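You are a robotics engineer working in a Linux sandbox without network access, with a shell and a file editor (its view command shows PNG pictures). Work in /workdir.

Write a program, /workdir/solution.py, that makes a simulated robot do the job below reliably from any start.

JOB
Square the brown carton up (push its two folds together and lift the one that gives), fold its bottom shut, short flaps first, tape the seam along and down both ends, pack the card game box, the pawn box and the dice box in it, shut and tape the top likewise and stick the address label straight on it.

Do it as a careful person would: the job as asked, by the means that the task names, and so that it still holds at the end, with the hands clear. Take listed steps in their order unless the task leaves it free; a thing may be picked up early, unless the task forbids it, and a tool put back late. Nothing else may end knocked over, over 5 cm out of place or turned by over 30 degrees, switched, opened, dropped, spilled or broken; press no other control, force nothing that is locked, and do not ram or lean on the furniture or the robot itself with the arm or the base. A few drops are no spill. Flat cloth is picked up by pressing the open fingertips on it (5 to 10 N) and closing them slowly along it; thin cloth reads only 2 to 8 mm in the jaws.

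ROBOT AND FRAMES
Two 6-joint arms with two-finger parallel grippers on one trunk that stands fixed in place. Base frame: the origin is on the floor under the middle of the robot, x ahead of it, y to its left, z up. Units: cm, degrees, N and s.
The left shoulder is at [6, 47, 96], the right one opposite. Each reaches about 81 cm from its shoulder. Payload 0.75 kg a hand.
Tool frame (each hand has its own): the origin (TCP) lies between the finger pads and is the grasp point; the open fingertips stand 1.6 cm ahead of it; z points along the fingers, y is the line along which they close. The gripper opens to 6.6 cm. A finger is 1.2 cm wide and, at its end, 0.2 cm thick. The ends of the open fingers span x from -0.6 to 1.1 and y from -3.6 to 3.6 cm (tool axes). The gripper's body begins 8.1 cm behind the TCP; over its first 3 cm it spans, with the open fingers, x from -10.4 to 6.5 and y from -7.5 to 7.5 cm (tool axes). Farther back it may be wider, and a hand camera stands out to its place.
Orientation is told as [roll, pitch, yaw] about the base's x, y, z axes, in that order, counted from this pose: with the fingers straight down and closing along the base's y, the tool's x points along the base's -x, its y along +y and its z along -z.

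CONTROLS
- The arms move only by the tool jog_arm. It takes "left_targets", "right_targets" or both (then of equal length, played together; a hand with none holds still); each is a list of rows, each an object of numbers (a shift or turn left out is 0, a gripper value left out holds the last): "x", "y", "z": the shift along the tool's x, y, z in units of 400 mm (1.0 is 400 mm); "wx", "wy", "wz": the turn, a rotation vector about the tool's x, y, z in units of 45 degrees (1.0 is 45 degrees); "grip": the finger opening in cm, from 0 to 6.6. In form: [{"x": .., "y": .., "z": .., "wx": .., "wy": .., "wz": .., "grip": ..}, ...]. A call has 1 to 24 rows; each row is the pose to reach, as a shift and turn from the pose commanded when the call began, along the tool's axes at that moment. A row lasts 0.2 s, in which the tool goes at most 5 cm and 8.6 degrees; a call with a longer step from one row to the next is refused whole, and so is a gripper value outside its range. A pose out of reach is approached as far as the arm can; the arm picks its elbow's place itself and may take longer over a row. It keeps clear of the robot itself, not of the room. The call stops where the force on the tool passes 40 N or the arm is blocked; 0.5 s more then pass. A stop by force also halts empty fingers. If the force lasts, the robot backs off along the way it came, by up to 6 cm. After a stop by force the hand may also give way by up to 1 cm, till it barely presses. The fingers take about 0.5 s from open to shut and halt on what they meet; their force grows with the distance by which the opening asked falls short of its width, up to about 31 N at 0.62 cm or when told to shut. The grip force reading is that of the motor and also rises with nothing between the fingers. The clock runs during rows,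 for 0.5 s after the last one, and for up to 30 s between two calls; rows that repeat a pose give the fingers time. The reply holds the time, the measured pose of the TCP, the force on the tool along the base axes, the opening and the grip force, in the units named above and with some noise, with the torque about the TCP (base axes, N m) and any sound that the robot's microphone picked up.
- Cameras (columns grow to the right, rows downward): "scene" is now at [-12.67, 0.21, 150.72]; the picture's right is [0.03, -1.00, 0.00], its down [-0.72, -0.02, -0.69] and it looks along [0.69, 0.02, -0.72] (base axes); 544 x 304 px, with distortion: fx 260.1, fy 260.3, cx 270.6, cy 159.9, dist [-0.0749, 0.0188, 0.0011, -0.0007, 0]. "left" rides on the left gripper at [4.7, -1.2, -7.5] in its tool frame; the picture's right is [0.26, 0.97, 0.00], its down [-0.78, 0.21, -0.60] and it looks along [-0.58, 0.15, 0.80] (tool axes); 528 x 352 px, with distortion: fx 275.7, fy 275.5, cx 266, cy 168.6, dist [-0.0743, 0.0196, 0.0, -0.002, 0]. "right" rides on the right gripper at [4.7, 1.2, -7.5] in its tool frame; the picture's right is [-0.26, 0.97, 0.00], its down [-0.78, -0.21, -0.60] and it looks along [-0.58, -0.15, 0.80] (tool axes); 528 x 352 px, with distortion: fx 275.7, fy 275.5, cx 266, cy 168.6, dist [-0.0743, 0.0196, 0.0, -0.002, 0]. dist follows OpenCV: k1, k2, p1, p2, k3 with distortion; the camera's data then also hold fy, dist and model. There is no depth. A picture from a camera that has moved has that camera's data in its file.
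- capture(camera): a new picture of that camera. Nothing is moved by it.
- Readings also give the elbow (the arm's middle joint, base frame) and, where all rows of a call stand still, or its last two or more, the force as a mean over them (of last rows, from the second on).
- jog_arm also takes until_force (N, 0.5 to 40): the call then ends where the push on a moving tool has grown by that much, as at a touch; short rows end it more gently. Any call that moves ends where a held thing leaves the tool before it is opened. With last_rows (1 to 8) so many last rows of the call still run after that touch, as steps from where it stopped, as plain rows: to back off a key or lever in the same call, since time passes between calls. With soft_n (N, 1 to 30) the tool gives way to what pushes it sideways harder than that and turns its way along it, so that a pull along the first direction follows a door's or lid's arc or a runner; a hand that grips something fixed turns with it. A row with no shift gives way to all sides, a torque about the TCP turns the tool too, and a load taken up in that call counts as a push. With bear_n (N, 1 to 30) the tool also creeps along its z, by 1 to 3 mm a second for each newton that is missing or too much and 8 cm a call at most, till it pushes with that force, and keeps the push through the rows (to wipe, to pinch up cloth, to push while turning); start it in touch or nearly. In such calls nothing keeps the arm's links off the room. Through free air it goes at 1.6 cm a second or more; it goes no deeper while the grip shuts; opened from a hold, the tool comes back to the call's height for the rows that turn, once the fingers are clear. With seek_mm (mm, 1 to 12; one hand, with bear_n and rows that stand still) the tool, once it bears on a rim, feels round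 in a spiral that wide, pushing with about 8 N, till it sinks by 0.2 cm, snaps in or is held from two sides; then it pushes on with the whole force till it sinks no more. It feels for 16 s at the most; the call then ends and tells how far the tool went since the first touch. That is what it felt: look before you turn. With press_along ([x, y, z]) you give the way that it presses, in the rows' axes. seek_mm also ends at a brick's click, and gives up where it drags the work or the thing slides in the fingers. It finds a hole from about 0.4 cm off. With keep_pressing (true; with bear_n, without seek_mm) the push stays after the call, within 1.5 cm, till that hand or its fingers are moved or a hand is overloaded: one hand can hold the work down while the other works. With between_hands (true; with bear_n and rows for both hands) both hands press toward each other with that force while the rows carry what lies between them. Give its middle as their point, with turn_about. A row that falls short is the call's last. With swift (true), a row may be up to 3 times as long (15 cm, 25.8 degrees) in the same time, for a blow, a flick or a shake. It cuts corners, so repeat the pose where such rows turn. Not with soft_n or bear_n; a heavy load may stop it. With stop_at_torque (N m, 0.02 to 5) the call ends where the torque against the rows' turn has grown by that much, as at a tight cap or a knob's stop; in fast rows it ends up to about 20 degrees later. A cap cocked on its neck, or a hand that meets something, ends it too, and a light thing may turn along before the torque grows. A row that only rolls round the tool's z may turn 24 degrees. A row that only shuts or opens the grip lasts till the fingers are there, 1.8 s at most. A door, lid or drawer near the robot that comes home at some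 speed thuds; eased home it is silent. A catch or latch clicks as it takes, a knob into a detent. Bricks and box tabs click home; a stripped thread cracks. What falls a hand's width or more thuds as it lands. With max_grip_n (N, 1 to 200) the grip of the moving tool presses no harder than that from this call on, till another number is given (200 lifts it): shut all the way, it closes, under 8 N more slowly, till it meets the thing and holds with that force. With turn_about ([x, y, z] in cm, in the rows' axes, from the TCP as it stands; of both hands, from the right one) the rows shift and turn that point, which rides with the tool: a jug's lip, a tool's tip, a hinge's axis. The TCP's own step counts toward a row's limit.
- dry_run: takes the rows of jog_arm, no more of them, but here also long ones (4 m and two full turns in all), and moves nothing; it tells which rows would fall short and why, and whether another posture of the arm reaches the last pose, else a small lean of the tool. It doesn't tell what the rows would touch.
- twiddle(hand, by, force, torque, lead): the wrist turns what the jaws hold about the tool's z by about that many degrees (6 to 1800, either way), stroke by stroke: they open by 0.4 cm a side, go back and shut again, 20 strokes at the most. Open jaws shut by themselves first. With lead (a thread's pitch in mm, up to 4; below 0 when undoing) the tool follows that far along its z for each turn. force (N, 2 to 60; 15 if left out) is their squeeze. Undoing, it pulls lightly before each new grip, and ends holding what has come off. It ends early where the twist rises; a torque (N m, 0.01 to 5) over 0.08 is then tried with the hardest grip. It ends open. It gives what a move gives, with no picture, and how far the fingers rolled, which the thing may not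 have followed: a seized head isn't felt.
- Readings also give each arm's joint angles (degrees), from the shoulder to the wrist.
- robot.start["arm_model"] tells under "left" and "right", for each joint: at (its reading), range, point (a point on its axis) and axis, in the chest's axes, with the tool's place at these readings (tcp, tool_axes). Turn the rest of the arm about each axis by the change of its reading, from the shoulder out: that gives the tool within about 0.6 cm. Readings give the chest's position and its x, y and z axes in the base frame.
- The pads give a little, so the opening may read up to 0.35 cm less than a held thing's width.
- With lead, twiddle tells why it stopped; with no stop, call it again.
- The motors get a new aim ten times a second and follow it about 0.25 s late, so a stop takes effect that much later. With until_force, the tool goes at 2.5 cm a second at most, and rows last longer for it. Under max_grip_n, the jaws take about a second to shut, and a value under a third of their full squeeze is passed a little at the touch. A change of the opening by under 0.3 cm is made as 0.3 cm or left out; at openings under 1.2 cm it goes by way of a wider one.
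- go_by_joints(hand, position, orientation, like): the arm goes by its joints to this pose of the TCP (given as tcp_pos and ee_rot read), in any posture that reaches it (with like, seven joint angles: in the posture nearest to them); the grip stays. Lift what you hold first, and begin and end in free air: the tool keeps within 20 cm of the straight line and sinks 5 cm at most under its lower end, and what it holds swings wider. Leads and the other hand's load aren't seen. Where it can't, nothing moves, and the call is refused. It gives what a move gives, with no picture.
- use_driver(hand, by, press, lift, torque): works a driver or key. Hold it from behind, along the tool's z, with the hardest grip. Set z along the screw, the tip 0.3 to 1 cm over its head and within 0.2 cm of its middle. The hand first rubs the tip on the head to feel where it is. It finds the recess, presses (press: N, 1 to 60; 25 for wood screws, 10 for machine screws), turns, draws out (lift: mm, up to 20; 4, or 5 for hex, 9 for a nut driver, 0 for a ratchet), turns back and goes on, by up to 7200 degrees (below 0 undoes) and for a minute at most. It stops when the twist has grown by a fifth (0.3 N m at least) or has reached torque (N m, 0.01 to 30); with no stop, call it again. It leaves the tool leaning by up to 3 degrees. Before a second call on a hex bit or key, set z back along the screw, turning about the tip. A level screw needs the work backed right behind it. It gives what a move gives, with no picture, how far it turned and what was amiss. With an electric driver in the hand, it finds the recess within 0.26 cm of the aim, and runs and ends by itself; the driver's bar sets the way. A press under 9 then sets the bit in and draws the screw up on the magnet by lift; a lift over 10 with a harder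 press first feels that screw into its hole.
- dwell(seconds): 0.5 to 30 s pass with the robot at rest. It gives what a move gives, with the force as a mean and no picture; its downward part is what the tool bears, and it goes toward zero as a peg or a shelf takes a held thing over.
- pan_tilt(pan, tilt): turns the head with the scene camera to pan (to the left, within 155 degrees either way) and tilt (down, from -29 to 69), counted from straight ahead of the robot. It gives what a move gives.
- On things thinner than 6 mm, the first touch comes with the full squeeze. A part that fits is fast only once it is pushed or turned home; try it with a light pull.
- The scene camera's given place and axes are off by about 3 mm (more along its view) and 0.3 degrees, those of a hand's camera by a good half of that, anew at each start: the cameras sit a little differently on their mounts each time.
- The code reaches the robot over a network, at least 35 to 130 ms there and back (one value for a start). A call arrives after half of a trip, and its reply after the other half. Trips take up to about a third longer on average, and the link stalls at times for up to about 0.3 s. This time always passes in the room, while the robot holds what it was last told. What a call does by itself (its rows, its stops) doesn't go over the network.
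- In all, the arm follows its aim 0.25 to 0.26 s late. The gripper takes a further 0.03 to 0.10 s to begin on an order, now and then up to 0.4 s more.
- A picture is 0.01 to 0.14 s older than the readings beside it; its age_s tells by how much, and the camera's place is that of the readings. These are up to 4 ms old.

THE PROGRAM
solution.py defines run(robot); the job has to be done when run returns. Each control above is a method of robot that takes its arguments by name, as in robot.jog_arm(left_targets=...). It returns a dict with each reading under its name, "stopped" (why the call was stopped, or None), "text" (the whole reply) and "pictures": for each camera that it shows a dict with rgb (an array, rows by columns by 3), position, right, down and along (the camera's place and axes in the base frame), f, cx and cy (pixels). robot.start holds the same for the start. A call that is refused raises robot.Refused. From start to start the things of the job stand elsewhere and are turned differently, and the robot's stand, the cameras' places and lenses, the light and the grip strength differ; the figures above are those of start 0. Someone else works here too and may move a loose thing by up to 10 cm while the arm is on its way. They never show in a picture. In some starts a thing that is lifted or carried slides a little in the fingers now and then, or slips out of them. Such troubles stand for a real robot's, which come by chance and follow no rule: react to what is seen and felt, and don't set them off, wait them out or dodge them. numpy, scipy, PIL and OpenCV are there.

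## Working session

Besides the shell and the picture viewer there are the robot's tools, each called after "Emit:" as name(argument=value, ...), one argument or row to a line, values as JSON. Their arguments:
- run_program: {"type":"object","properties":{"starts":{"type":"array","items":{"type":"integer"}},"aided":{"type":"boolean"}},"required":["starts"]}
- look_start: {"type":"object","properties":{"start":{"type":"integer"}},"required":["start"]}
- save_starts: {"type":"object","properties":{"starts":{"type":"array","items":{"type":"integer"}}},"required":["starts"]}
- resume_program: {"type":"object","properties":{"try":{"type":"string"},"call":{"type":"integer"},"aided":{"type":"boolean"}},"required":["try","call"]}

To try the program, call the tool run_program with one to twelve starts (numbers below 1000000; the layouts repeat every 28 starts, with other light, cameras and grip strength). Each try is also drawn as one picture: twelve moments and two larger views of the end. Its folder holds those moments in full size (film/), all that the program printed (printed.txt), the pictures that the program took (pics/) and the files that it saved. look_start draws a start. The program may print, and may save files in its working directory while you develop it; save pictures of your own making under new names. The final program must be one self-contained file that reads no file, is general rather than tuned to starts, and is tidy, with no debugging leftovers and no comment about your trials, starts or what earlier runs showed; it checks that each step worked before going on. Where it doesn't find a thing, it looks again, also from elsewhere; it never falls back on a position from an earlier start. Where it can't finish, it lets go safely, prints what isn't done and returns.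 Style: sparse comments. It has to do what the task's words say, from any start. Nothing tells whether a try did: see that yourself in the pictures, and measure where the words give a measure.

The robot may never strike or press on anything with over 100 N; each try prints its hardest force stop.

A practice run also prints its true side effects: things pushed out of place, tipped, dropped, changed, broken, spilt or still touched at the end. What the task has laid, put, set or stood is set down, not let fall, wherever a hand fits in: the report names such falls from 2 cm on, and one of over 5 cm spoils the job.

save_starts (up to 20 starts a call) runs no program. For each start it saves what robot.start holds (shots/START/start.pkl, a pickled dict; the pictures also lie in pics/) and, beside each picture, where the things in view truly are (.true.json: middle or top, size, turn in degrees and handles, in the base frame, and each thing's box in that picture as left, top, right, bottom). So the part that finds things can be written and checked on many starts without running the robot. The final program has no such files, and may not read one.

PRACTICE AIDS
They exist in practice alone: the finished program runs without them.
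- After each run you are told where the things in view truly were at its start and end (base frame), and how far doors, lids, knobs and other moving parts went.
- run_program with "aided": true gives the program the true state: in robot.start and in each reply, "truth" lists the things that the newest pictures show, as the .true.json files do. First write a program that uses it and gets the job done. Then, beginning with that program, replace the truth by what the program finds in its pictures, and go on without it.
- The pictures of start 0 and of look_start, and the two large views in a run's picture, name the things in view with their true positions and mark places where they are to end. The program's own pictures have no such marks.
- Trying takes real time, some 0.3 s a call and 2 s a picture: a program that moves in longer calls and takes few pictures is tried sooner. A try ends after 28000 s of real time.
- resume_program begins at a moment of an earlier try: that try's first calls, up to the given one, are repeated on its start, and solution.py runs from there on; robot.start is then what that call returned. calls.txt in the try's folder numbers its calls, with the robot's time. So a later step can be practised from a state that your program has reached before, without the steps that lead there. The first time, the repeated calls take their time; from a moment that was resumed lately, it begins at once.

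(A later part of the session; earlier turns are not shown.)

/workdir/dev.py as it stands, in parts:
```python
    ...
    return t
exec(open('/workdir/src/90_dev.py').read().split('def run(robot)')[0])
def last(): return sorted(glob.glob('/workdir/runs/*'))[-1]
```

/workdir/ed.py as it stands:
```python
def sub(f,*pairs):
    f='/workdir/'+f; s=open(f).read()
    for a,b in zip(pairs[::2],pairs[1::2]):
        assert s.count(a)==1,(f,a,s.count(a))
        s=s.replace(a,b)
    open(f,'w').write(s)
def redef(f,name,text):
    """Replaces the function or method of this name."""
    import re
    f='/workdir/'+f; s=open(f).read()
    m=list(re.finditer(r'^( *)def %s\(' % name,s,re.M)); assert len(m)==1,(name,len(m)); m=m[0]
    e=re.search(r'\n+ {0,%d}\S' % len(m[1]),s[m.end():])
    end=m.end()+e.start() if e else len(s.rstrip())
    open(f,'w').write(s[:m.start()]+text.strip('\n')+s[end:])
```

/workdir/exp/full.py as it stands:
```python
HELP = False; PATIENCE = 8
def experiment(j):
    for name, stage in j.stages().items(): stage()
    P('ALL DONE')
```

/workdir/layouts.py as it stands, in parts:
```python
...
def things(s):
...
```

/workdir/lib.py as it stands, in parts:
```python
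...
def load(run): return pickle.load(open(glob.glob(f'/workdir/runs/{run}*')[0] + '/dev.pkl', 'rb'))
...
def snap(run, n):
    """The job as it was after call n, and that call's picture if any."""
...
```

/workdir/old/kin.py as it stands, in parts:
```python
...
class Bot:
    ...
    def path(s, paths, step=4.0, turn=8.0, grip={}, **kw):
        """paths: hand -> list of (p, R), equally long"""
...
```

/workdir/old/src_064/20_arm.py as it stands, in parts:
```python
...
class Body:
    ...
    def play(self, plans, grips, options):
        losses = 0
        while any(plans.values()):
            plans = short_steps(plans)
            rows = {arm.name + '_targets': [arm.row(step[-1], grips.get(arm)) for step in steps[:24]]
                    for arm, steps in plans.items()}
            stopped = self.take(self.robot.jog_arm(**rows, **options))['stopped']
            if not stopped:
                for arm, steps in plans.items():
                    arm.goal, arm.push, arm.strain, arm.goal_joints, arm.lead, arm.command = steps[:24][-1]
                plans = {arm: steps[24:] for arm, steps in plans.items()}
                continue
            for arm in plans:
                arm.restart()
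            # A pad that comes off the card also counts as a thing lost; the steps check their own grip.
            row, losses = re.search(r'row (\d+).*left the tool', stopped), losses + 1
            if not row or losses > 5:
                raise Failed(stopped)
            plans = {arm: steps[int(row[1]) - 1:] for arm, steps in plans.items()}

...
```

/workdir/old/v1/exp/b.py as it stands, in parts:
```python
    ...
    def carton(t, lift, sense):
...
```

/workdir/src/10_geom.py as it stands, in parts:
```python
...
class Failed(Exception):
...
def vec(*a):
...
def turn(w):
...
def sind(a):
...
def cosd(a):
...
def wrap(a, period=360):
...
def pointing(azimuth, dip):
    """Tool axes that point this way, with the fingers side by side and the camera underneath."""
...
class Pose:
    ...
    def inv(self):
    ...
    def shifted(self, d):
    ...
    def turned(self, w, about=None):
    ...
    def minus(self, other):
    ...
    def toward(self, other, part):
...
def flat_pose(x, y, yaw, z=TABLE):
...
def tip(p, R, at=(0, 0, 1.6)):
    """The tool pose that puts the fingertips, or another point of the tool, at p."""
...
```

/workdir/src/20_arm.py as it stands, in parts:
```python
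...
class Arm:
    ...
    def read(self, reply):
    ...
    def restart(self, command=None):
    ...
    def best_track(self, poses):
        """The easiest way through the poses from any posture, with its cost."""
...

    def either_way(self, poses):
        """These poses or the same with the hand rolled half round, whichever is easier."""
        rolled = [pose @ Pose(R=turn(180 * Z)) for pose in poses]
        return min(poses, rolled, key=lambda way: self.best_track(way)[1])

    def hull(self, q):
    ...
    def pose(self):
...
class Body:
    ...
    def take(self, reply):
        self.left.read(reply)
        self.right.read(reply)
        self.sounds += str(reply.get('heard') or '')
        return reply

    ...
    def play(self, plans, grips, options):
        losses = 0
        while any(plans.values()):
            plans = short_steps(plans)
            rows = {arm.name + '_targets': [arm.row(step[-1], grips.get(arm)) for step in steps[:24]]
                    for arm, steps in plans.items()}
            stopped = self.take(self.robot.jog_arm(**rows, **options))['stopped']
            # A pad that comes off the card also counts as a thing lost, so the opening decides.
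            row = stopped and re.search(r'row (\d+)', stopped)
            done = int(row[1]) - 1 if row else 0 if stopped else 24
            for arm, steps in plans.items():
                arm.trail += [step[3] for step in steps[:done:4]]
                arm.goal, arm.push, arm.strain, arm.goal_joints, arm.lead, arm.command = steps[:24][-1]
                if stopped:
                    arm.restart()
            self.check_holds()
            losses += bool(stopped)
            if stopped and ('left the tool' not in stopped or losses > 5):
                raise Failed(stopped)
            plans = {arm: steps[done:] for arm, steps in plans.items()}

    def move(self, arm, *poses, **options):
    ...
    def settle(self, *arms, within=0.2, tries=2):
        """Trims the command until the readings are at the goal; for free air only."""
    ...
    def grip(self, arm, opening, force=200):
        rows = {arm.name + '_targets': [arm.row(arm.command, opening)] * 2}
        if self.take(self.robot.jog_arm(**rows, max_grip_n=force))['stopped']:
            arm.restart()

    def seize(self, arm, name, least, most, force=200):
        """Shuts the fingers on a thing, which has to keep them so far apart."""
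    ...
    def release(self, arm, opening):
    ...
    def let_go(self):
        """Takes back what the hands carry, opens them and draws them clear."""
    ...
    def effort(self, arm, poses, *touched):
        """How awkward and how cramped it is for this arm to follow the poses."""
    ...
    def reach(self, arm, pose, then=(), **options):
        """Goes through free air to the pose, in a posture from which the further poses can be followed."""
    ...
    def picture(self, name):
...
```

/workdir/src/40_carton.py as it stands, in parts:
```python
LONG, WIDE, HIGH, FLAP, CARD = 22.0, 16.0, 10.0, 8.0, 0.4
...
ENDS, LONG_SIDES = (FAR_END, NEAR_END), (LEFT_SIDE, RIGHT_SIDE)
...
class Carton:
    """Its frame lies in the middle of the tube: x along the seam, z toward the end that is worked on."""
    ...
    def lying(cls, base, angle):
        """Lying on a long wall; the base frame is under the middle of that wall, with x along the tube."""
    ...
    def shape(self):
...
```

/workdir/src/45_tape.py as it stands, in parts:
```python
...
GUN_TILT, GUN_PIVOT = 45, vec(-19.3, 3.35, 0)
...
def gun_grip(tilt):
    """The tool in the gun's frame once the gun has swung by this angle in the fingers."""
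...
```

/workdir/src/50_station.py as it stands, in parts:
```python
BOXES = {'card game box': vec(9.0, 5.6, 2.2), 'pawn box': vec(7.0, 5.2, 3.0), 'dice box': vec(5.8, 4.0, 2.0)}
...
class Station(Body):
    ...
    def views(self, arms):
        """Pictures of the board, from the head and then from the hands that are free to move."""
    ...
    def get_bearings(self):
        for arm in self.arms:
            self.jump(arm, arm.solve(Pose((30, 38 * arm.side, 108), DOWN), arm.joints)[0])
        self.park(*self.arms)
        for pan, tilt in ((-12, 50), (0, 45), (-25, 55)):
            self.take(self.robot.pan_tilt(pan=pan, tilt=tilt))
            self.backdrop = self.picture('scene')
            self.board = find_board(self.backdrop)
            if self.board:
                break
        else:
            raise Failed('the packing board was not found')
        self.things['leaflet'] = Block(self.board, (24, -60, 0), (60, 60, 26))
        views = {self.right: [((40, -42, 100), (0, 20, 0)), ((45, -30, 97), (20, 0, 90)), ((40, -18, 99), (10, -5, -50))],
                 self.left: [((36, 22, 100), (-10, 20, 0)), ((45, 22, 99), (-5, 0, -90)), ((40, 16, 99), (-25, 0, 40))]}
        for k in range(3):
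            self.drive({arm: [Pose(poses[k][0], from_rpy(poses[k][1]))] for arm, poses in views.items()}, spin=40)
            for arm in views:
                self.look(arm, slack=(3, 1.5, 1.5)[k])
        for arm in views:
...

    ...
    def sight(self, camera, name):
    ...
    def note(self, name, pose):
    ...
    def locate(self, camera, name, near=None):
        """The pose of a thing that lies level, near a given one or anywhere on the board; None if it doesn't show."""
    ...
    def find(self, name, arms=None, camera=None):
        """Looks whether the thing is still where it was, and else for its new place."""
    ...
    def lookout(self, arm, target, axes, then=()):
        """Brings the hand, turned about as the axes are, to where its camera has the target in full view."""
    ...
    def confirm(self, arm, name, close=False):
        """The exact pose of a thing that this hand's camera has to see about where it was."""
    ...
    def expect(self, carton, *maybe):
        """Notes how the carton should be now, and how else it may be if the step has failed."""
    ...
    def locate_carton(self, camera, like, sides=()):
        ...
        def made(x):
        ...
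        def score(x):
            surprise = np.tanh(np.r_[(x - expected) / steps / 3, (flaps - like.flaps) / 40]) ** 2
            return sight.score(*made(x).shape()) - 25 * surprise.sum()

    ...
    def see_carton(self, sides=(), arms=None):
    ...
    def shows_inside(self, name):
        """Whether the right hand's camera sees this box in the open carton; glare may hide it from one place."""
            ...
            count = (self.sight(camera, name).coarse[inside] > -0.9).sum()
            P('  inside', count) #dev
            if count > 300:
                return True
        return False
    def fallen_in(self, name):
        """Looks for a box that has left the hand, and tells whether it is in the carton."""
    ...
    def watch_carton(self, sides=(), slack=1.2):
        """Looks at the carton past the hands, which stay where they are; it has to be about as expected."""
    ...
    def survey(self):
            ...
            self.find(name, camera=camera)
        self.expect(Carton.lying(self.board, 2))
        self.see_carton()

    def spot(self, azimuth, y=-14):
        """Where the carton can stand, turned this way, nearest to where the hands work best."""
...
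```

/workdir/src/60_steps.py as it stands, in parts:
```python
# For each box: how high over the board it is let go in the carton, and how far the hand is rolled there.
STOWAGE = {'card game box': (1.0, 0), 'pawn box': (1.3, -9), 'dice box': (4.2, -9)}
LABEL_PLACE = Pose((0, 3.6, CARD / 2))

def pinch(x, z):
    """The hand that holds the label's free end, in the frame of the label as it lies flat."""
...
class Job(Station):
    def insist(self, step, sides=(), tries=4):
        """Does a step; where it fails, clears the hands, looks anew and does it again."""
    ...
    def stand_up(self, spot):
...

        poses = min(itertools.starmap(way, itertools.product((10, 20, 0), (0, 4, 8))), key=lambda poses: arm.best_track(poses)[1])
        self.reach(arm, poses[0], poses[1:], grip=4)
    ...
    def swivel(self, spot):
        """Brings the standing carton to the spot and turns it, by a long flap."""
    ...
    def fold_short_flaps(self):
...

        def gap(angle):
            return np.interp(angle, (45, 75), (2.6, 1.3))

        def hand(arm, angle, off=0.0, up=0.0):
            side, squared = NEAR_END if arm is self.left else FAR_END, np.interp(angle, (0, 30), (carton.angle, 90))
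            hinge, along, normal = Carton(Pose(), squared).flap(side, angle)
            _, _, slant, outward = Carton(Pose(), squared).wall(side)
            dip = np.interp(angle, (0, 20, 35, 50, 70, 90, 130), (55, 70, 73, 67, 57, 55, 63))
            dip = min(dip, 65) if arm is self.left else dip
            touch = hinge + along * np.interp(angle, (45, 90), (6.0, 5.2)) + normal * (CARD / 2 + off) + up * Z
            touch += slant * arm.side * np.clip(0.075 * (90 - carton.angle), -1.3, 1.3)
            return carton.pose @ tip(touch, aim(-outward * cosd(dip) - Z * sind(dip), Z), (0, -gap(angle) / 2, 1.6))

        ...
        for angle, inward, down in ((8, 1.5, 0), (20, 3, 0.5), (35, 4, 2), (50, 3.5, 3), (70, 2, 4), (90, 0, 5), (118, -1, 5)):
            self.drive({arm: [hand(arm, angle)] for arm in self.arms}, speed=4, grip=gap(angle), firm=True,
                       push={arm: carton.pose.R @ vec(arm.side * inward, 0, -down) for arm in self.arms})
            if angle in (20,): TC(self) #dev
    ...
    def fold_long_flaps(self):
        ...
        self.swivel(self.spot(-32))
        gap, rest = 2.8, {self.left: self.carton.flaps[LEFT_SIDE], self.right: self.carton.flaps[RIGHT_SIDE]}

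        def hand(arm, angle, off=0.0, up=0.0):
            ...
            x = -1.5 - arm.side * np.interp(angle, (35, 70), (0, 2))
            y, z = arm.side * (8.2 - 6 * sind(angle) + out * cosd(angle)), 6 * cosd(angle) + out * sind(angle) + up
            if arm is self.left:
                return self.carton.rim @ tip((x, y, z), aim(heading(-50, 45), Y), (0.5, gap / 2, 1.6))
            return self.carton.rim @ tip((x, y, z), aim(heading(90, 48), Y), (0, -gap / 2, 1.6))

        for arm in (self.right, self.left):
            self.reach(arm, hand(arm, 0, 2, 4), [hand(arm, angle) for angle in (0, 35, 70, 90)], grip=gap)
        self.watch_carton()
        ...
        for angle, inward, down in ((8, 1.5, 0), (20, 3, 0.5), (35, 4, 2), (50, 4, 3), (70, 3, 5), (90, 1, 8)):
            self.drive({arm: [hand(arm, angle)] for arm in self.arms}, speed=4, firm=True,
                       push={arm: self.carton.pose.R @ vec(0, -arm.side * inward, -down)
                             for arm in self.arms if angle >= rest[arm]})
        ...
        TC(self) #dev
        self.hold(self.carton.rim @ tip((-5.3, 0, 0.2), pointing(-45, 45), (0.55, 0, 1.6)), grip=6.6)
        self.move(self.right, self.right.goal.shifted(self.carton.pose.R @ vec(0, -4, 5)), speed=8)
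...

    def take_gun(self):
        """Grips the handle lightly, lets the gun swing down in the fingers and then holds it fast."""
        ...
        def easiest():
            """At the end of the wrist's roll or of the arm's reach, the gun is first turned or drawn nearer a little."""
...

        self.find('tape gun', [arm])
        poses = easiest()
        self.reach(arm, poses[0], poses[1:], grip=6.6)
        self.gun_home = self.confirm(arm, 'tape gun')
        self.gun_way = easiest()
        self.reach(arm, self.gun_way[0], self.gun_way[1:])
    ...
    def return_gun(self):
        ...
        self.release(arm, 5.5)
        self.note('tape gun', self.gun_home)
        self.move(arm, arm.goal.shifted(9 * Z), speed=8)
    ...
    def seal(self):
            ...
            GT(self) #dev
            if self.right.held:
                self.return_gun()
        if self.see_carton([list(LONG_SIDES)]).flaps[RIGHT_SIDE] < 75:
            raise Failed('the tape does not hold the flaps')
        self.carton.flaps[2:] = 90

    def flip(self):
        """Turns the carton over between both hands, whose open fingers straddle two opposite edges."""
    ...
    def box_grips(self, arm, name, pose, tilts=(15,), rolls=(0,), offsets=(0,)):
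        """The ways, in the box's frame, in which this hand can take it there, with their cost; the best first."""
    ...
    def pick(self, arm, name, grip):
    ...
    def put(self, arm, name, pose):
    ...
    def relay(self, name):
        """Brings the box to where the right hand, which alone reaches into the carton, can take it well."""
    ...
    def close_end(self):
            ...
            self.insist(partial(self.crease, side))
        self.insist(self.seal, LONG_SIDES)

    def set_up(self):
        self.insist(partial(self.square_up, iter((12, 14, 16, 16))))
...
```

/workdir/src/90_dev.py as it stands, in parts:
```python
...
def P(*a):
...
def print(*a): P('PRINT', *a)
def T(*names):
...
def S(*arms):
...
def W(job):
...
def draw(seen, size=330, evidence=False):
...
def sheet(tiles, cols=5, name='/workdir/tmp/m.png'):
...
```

```bash
cd /workdir
python3 - <<'E'
from ed import *
sub('src/20_arm.py',
"""        self.left.read(reply)
        self.right.read(reply)
""", """        for arm in self.arms:
            arm.read(reply)
            if reply['stopped']:
                arm.restart()
""",
"""                arm.goal, arm.push, arm.strain, arm.goal_joints, arm.lead, arm.command = steps[:24][-1]
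                if stopped:
                    arm.restart()
""", """                if not stopped:
                    arm.goal, arm.push, arm.strain, arm.goal_joints, arm.lead, arm.command = steps[:24][-1]
""",
"""        if self.take(self.robot.jog_arm(**rows, max_grip_n=force))['stopped']:
            arm.restart()
""", """        self.take(self.robot.jog_arm(**rows, max_grip_n=force))
""")
sub('src/50_station.py',
"""            surprise = np.tanh(np.r_[(x - expected) / steps / 3, (flaps - like.flaps) / 40]) ** 2
            return sight.score(*made(x).shape()) - 25 * surprise.sum()""",
"""            surprise = np.r_[5 * np.tanh((x - expected) / steps / 3), 7 * np.tanh((flaps - like.flaps) / 20)]
            return sight.score(*made(x).shape()) - surprise @ surprise""",
"""        self.expect(Carton.lying(self.board, 2))
""", """        self.gun_home = self.things['tape gun'].pose
        self.expect(Carton.lying(self.board, 2))
""")
sub('src/60_steps.py',
"""        def gap(angle):
            return np.interp(angle, (45, 75), (2.6, 1.3))

""", "",
"touch = hinge + along * np.interp(angle, (45, 90), (6.0, 5.2)) + normal", "touch = hinge + along * lever(angle) + normal",
"""def pinch(x, z):""", '''def gap(angle):
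    """The fingers' opening on a flap at this angle; it narrows to keep clear of the flap opposite."""
    return np.interp(angle, (45, 75), (2.6, 1.3))


def lever(angle):
    """How far from its hinge a flap at this angle is pushed."""
    return np.interp(angle, (45, 90), (6.0, 5.2))


def pinch(x, z):''',
"gap, rest = 2.8, {self.left", "rest = {self.left",
"y, z = arm.side * (8.2 - 6 * sind(angle) + out * cosd(angle)), 6 * cosd(angle) + out * sind(angle) + up",
"y = arm.side * ((WIDE + CARD) / 2 - lever(angle) * sind(angle) + out * cosd(angle))\n            z = lever(angle) * cosd(angle) + out * sind(angle) + up",
"(0.5, gap / 2, 1.6)", "(0.5, gap(angle) / 2, 1.6)", "(0, -gap / 2, 1.6)", "(0, -gap(angle) / 2, 1.6)",
"for angle in (0, 35, 70, 90)], grip=gap)", "for angle in (0, 35, 70, 90)], grip=gap(0))",
"speed=4, firm=True,\n                       push={arm: self.carton", "speed=4, grip=gap(angle), firm=True,\n                       push={arm: self.carton",
"tip((-5.3, 0, 0.2), pointing(-45, 45)", "tip((-5.3, 0.4, 0.2), pointing(-45, 45)",
"STOWAGE = {'card game box': (1.0, 0),", "STOWAGE = {'card game box': (1.3, 9),",
"""        self.find('tape gun', [arm])
        poses = easiest()
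        self.reach(arm, poses[0], poses[1:], grip=6.6)
        self.gun_home = self.confirm(arm, 'tape gun')
""", """        self.tidy_gun()
        poses = easiest()
        self.reach(arm, poses[0], poses[1:], grip=6.6)
        self.gun_taken = self.confirm(arm, 'tape gun')
""",
"self.note('tape gun', self.gun_home)", "self.note('tape gun', self.gun_taken)",
"""    def take_gun(self):""", '''    def tidy_gun(self):
        """Where the gun has got out of its place, draws it back there with its nose trailing."""
        arm = self.right

        def way():
            gun = self.things['tape gun'].pose
            grips = [gun_grip(0) @ Pose(R=turn(Z * roll)) for roll in (0, 180)]
            grips = [grip.turned(Y * lean, grip @ (1.6 * Z)) for grip in grips for lean in (0, -25, 25)]
            guns = [gun.shifted(8 * Z), gun, *(gun.toward(self.gun_home, t).shifted(Z) for t in np.linspace(0, 1, 5)),
                    self.gun_home, self.gun_home.shifted(8 * Z)]
            return min(([pose @ grip for pose in guns] for grip in grips),
                       key=lambda poses: self.effort(arm, poses, 'tape gun') + 60 * poses[0].R[2, 2])

        self.find('tape gun', [arm])
        away = self.gun_home.inv() @ self.things['tape gun'].pose
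        if abs(away.yaw) < 14 and np.linalg.norm(away @ GUN_PIVOT - GUN_PIVOT) < 3.5:
            return
        poses = way()
        self.lookout(arm, poses[1].p, poses[1].R, poses)
        self.confirm(arm, 'tape gun')
        poses = way()
        self.reach(arm, poses[0], poses[1:], grip=5.5)
        self.move(arm, poses[1], speed=6)
        self.seize(arm, 'tape gun', 1.7, 3.2, 12)
        self.move(arm, *poses[2:-1], speed=6)
        self.release(arm, 5.5)
        self.note('tape gun', self.gun_home)
        self.move(arm, poses[-1], speed=8)
        self.find('tape gun', [arm])

    def take_gun(self):''',
"""            if self.right.held:
                self.return_gun()
""", """            if self.right.held:
                try:
                    self.return_gun()
                except Failed as trouble:
                    print(trouble)
                    self.let_go()
""",
"""        self.insist(self.seal, LONG_SIDES)
""", """        self.insist(self.seal, LONG_SIDES)
        self.insist(self.tidy_gun)
""")
redef('src/60_steps.py', 'pack', '''
    def way_in(self, seated, roll):
        """Poses down to a rolled one in the carton. The gripper's rail barely fits, so one end goes in after the other."""
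        floor, side = flat_pose(*self.carton.pose.p[:2], self.carton.pose.yaw), np.sign(roll)
        stops = [(z, 12 * side, aside * side) for z, aside in ((23, 0), (15.5, 0.7), (12.3, 0.7), (11, -0.6), (9, -0.6))]
        return [floor @ seated.turned(X * roll, seated @ (-9 * Z)).shifted(vec(0, aside, z - seated.p[2]))
                for z, roll, aside in (*stops, (seated.p[2], roll, 0))]

    def put_in(self, name):
        arm, (level, roll) = self.right, STOWAGE[name]
        self.swivel(self.spot(-90, -26))
        camera = next(self.views(self.arms))
        for other in BOXES:
            if other in self.things:
                self.find(other, camera=camera)
        grips = self.box_grips(arm, name, self.things[name].pose)
        if not grips or grips[0][0] > 6:
            self.relay(name)
            grips = self.box_grips(arm, name, self.things[name].pose)
        if not grips:
            raise Failed(f'the right hand cannot take the {name}')
        self.pick(arm, name, grips[0][2])
        poses = arm.easiest(self.way_in(Pose(level * Z, turn(Z * yaw)) @ grips[0][2], roll) for yaw in (0, 180))
        self.enter(poses)
        DROP(self, name) #dev
        self.put(arm, name, poses[-1])
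        self.move(arm, poses[-2], poses[0], speed=8)
        inside = self.shows_inside(name)
        self.see_carton()
        if not inside and self.locate(self.picture('scene'), name):
            raise Failed(f'the {name} is not in the carton')

    def enter(self, poses, **options):
        arm = self.right
        self.reach(arm, poses[0], poses[1:], **options)
        self.watch_carton(slack=0.9)
        self.move(arm, poses[1], speed=8)
        self.settle(arm, within=0.12)
        self.move(arm, *poses[2:5], speed=4)
        S(arm) #dev

    def push_aside(self):
        """Pushes the first box against a long wall with the shut fingers."""
        def sweep(yaw):
            def down(z, roll):
                return self.way_in(tip((0, 0, z), pointing(yaw, 75)), roll)
            return [*down(3.5, -20), down(0.8, -20)[-1], down(1.4, 1)[-1], down(1.2, 11)[-1], down(3.5, -3)[-1]]

        poses = self.right.easiest(map(sweep, (0, 180)))
        self.enter(poses, grip=0)
        self.move(self.right, *poses[5:], speed=3.5)
        S(self.right) #dev
        self.move(self.right, poses[4], poses[0], speed=8)
        self.see_carton()

    def pack(self, name):
        """The boxes go side by side and the dice on the pawns, low enough for the short flaps to swing past them."""
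        if name in self.things or not self.fallen_in(name):
            self.put_in(name)
        if name == 'card game box':
            self.push_aside()
''')
sub('src/20_arm.py', '''    def either_way(self, poses):
        """These poses or the same with the hand rolled half round, whichever is easier."""
        rolled = [pose @ Pose(R=turn(180 * Z)) for pose in poses]
        return min(poses, rolled, key=lambda way: self.best_track(way)[1])
''', '''    def easiest(self, ways):
        return min(ways, key=lambda poses: self.best_track(poses)[1])

    def either_way(self, poses):
        """These poses or the same with the hand rolled half round."""
        return self.easiest([poses, [pose @ Pose(R=turn(180 * Z)) for pose in poses]])
''')
sub('src/60_steps.py', "poses = min(itertools.starmap(way, itertools.product((10, 20, 0), (0, 4, 8))), key=lambda poses: arm.best_track(poses)[1])",
"poses = arm.easiest(way(slant, nearer) for slant in (10, 20, 0) for nearer in (0, 4, 8))")
sub('src/50_station.py', "            P('  inside', count) #dev\n", "            P('  inside', count); INSIDE(self) #dev\n")
open('src/90_dev.py', 'a').write('''def DROP(j, name): pass
def INSIDE(j):
    floor = flat_pose(*j.carton.pose.p[:2], j.carton.pose.yaw)
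    P('  boxes', *[f"{n[0]} {np.round(floor.inv() @ W(j) @ SPY.fresh[n]['centre'], 1)} {wrap(SPY.fresh[n]['yaw'] + 90 - floor.yaw, 180):.0f}/{SPY.fresh[n]['tilt']}" for n in BOXES if n in SPY.fresh and n not in j.things])
''')
E
sed -i 's/|box \\\[/|box \\[|boxes c [^d]*$/' lq; ./mk exp/full.py && ./dryall 0 1 2 3 | grep -v "^1[0-9][0-9] right"; tail -2 tmp/dry0/log.txt
```

```text
== 0 shift 7.68 lean (0, 0) gun (0, 0) gun (0, 0) gun (0, 0) gun (0, 0) 
== 1 shift 6 lean (0, 20) gun (0, 0) gun (0, 0) gun (0, 0) gun (0, 0) 
== 2 shift 17.06 lean (0, 0) gun (0, 6) gun (0, 6) gun (0, 6) gun (0, 6) 
== 3 shift 6 lean (15, 0) gun (0, 0) gun (0, 0) gun (0, 0) gun (0, 0) 
[524] ALL DONE
[524] real time 35.23
```

```bash
cd /workdir && sed -i 's/down(1.2, 11)/down(1.25, 10)/' src/60_steps.py && cat > exp/gun.py <<'E'
def experiment(j):
    j.survey(); home = j.gun_home
    for yaw, shift in ((45, (-2, -3, 0)), (-30, (3, -1, 0))):
        for goal in (home.turned(Z * yaw, home @ vec(-14, 5, 0)).shifted(home.R @ vec(*shift)), home):
            j.gun_home = goal
            j.insist(j.tidy_gun); T('gun'); P(goal @ vec(-14.15, 5.1, 0), goal.yaw)
            if 'dry' not in os.getcwd(): j.note('tape gun', home)
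E
./mk exp/gun.py && ./dryall 0 1 2 3 4 5 6 7 12 13| cut -c1-150
```

```text
== 0 
== 1 
== 2 
== 3 
== 4 
== 5 
== 6 
== 7 
== 12 
== 13 
```

Emit:
run_program(
  starts=[13,5],
  aided=true,
)

```text
start 13: the program ran to its end; ended at 107 s after 63 calls; force stops 0; side effects: none; picture: runs/069_start13/film.png
truly, at the start (base frame, cm): card game box middle [38.4, 13.9, 77.0], turned -151.0 degrees; brown carton inside top [43.1, -5.4, 84.2], turned -101.0 degrees; pawn box middle [51.8, 14.3, 77.4], turned -88.0 degrees; dice box middle [43.5, 24.8, 76.9], turned 152.0 degrees; address label middle [63.3, 18.8, 83.4], turned -101.0 degrees; brown carton back bottom flap middle [35.5, -20.3, 77.0], turned to 0.0 degrees (shut 90.0, open 0.0); brown carton front bottom flap middle [38.5, -4.6, 76.1], turned to 0.0 degrees (shut 90.0, open 0.0); brown carton left bottom flap middle [39.4, -1.7, 76.7], turned to 0.0 degrees (shut 90.0, open 0.0); brown carton back wall middle [44.5, -22.0, 77.0], turned to 178.0 degrees (shut 90.0, open 0.0); packing board middle [47.9, -14.5, 75.4], turned -101.0 degrees; brown carton left wall middle [48.0, -3.3, 76.7], turned to 2.0 degrees (shut 90.0, open 0.0); brown carton back top flap middle [53.5, -23.6, 77.0], turned to 0.0 degrees (shut 90.0, open 0.0); brown carton front top flap middle [56.4, -7.9, 76.1], turned to 0.0 degrees (shut 90.0, open 0.0); brown carton left top flap middle [56.6, -4.9, 76.7], turned to 0.0 degrees (shut 90.0, open 0.0); blue tape gun middle [41.6, -45.4, 78.8], turned -1.0 degrees
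truly, at the end (base frame, cm): brown carton middle [47.4, -6.3, 76.1], turned -101.0 degrees; card game box middle [38.4, 13.9, 77.0], turned -151.0 degrees; brown carton inside top [43.1, -5.4, 84.2], turned -101.0 degrees; pawn box middle [51.8, 14.3, 77.4], turned -88.0 degrees; dice box middle [43.5, 24.8, 76.9], turned 152.0 degrees; address label middle [63.3, 18.8, 83.4], turned -101.0 degrees; blue tape gun middle [41.6, -45.8, 78.8], turned -1.0 degrees; brown carton right bottom flap middle [35.4, -23.3, 76.4], turned to -0.0 degrees (shut 90.0, open 0.0)
truly, parts that move: brown carton back bottom flap turns from 90 (shut) to 0 (open) degrees: 0 at the start, 0 to 0 on the way, 0 at the end; brown carton front bottom flap turns from 90 (shut) to 0 (open) degrees: 0 at the start, 0 to 0 on the way, 0 at the end; brown carton left bottom flap turns from 90 (shut) to 0 (open) degrees: 0 at the start, 0 to 0 on the way, 0 at the end; brown carton back wall turns from 90 (shut) to 0 (open) degrees: 178 at the start, 178 to 178 on the way, 178 at the end; brown carton left wall turns from 90 (shut) to 0 (open) degrees: 2 at the start, 2 to 2 on the way, 2 at the end; brown carton back top flap turns from 90 (shut) to 0 (open) degrees: 0 at the start, 0 to 0 on the way, 0 at the end; brown carton front top flap turns from 90 (shut) to 0 (open) degrees: 0 at the start, 0 to 0 on the way, 0 at the end; brown carton left top flap turns from 90 (shut) to 0 (open) degrees: 0 at the start, 0 to 0 on the way, 0 at the end

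start 5: the program ran to its end; ended at 108 s after 63 calls; force stops 0; side effects: none; picture: runs/069_start5/film.png
truly, at the start (base frame, cm): card game box middle [31.7, 11.2, 77.0], turned -156.0 degrees; brown carton inside top [44.3, -11.5, 84.2], turned -91.0 degrees; pawn box middle [42.0, 9.6, 77.4], turned 151.0 degrees; dice box middle [29.0, 20.7, 76.9], turned -86.0 degrees; address label middle [52.6, 13.1, 83.4], turned -88.0 degrees; label feeder middle [55.2, 13.2, 79.6], turned -88.0 degrees; brown carton left bottom flap middle [40.0, -8.4, 76.7], turned to 0.0 degrees (shut 90.0, open 0.0); brown carton front bottom flap middle [39.6, -11.4, 76.1], turned to 0.0 degrees (shut 90.0, open 0.0); brown carton left wall middle [48.8, -8.5, 76.7], turned to 2.0 degrees (shut 90.0, open 0.0); brown carton back bottom flap middle [39.4, -27.4, 77.0], turned to 0.0 degrees (shut 90.0, open 0.0); packing board middle [44.8, -22.7, 75.4], turned -88.0 degrees; brown carton left top flap middle [57.5, -8.6, 76.7], turned to 0.0 degrees (shut 90.0, open 0.0); brown carton back wall middle [48.5, -27.5, 77.0], turned to 178.0 degrees (shut 90.0, open 0.0); brown carton front top flap middle [57.9, -11.7, 76.1], turned to 0.0 degrees (shut 90.0, open 0.0)
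truly, at the end (base frame, cm): brown carton middle [48.7, -11.5, 76.1], turned -91.0 degrees; card game box middle [31.7, 11.2, 77.0], turned -156.0 degrees; brown carton inside top [44.3, -11.5, 84.2], turned -91.0 degrees; pawn box middle [42.0, 9.6, 77.4], turned 151.0 degrees; dice box middle [29.0, 20.7, 76.9], turned -86.0 degrees; address label middle [52.6, 13.1, 83.4], turned -88.0 degrees; blue tape gun middle [45.1, -54.2, 78.8], turned 12.0 degrees; brown carton back bottom flap middle [39.4, -27.4, 77.0], turned to 0.0 degrees (shut 90.0, open 0.0)
truly, parts that move: brown carton left bottom flap turns from 90 (shut) to 0 (open) degrees: 0 at the start, 0 to 0 on the way, 0 at the end; brown carton front bottom flap turns from 90 (shut) to 0 (open) degrees: 0 at the start, 0 to 0 on the way, 0 at the end; brown carton left wall turns from 90 (shut) to 0 (open) degrees: 2 at the start, 2 to 2 on the way, 2 at the end; brown carton back bottom flap turns from 90 (shut) to 0 (open) degrees: 0 at the start, 0 to 0 on the way, 0 at the end; brown carton left top flap turns from 90 (shut) to 0 (open) degrees: 0 at the start, 0 to 0 on the way, 0 at the end; brown carton back wall turns from 90 (shut) to 0 (open) degrees: 178 at the start, 178 to 178 on the way, 178 at the end; brown carton front top flap turns from 90 (shut) to 0 (open) degrees: 0 at the start, 0 to 0 on the way, 0 at the end; brown carton back top flap turns from 90 (shut) to 0 (open) degrees: 0 at the start, 0 to 0 on the way, 0 at the end
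```

```bash
cd /workdir && ./lq 069_start13 069_start5
```

```text
runs/069_start13
[18] see pawn box q0.97 err [0.5 0.1] -2 
[22] see tape gun q0.87 err [-0.3 -0.5] -1 
[30] T blue tape gun centre=[39.6, -48.8, 78.8] yaw=44.0 tilt=0
[30] [40.39 -48.21 78.8] 44.94
[31] see tape gun q0.76 err [-0.5 0.3] 1 
[41] T blue tape gun centre=[41.0, -45.4, 78.8] yaw=1.0 tilt=0
[41] [42.42 -45.07 78.8] -0.06
[44] see tape gun q0.87 err [-0.3 -0.7] -2 
[52] T blue tape gun centre=[44.7, -46.1, 78.8] yaw=-27.0 tilt=0
[52] [45.49 -46.01 78.8] -30.06
[55] see tape gun q0.92 err [-0.5 -0.2] -1 
[63] T blue tape gun centre=[41.6, -45.8, 78.8] yaw=-1.0 tilt=0
[63] [42.42 -45.07 78.8] -0.06
[63] real time 147.19

lowest carton quality 0.99
runs/069_start5
[30] T blue tape gun centre=[43.6, -57.4, 78.8] yaw=57.0 tilt=0
[30] [43.9 -56.75 78.8] 57.14
[33] see tape gun q0.82 err [0.7 -0.2] -2 
[41] T blue tape gun centre=[44.5, -53.8, 78.8] yaw=14.0 tilt=0
[41] [45.23 -53.26 78.8] 12.14
[52] T blue tape gun centre=[48.1, -53.8, 78.8] yaw=-14.0 tilt=0
[52] [48.42 -53.53 78.8] -17.86
[63] T blue tape gun centre=[45.1, -54.2, 78.8] yaw=12.0 tilt=0
[63] [45.23 -53.26 78.8] 12.14
[63] real time 148.09

lowest carton quality 0.99
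```

```bash
cd /workdir && cat > tmp/t.py <<'E'
from lib import *
tiles = []
for run in sorted(os.path.basename(p) for p in glob.glob('runs/068_start*')):
    d = load(run)
    for e in d['log']:
        if e['call'] == 'capture' and e['fn'][-2] == 'take_gun':
            j, cam = snap(run, e['n']); name = 'tape gun'
            was = j.things[name].pose; p = j.locate(cam, name, was)
            print(run, e['n'], name, 'q %.2f' % j.seen[0], p and np.round(was.inv() @ p @ GUN_PIVOT - GUN_PIVOT, 1))
            if len(tiles) < 2: tiles.append(draw(j.seen, 250))
        if e['call'] == 'capture' and e['fn'][-2] == 'label_on_carton':
            j, cam = snap(run, e['n']); was = j.carton.rim @ LABEL_PLACE; p = j.locate(cam, 'label', was)
            print(run, e['n'], 'label', 'q %.2f' % j.seen[0], p and np.round(p.minus(was), 1)); tiles.append(draw(j.seen, 250))
sheet(tiles, 5)
E
python3 tmp/t.py; grep -h feeder runs/068*/log.txt
```

```text
068_start1 123 tape gun q 0.90 [-0.5  0.   0. ]
068_start3 120 tape gun q 0.87 [ 0.1 -0.   0. ]
068_start3 413 tape gun q 0.89 [-0.1 -0.   0. ]
068_start3 538 label q 1.00 [0.  0.  0.2 0.2 0.3 0. ]
068_start4 123 tape gun q 0.86 [-0.1 -0.2  0. ]
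068_start4 436 tape gun q 0.86 [-0.3  0.   0. ]
068_start4 557 label q 0.99 [ 0.   0.  -0.6  0.3  0.   0. ]
068_start5 142 tape gun q 0.91 [-0.5  0.   0. ]
068_start5 444 tape gun q 0.90 [-0.3 -0.   0. ]
068_start5 516 tape gun q 0.81 [-0.4 -0.   0. ]
068_start5 641 label q 1.00 [ 0.   0.  -0.3 -0.   0.   0. ]
[480]   L [57.6, 16.1, 92.7] -85.0 39 [7.6, 11.4, 0.0] in tool [0.07 0.93 6.  ] ['address label', 'label feeder']
[481] feeder 0.0
[495]   L [45.8, -12.0, 92.2] -121.0 38 [7.6, 11.4, 0.0] in tool [-0.11  0.95  5.99] ['address label', 'label feeder']
[499]   L [53.1, 28.9, 92.8] -86.0 38 [7.6, 11.4, 0.0] in tool [-0.11  0.98  5.76] ['address label', 'label feeder']
[500] feeder 0.0
[514]   L [45.8, -12.7, 92.3] -121.0 39 [7.6, 11.4, 0.0] in tool [-0.17  0.81  5.79] ['address label', 'label feeder']
[583]   L [53.7, 13.0, 92.7] -88.0 39 [7.6, 11.4, 0.0] in tool [0.12 1.03 5.7 ] ['address label', 'label feeder']
[584] feeder 0.0
[598]   L [46.8, -14.0, 92.7] -122.0 39 [7.6, 11.4, 0.0] in tool [0.01 0.91 5.83] ['address label', 'label feeder']
```

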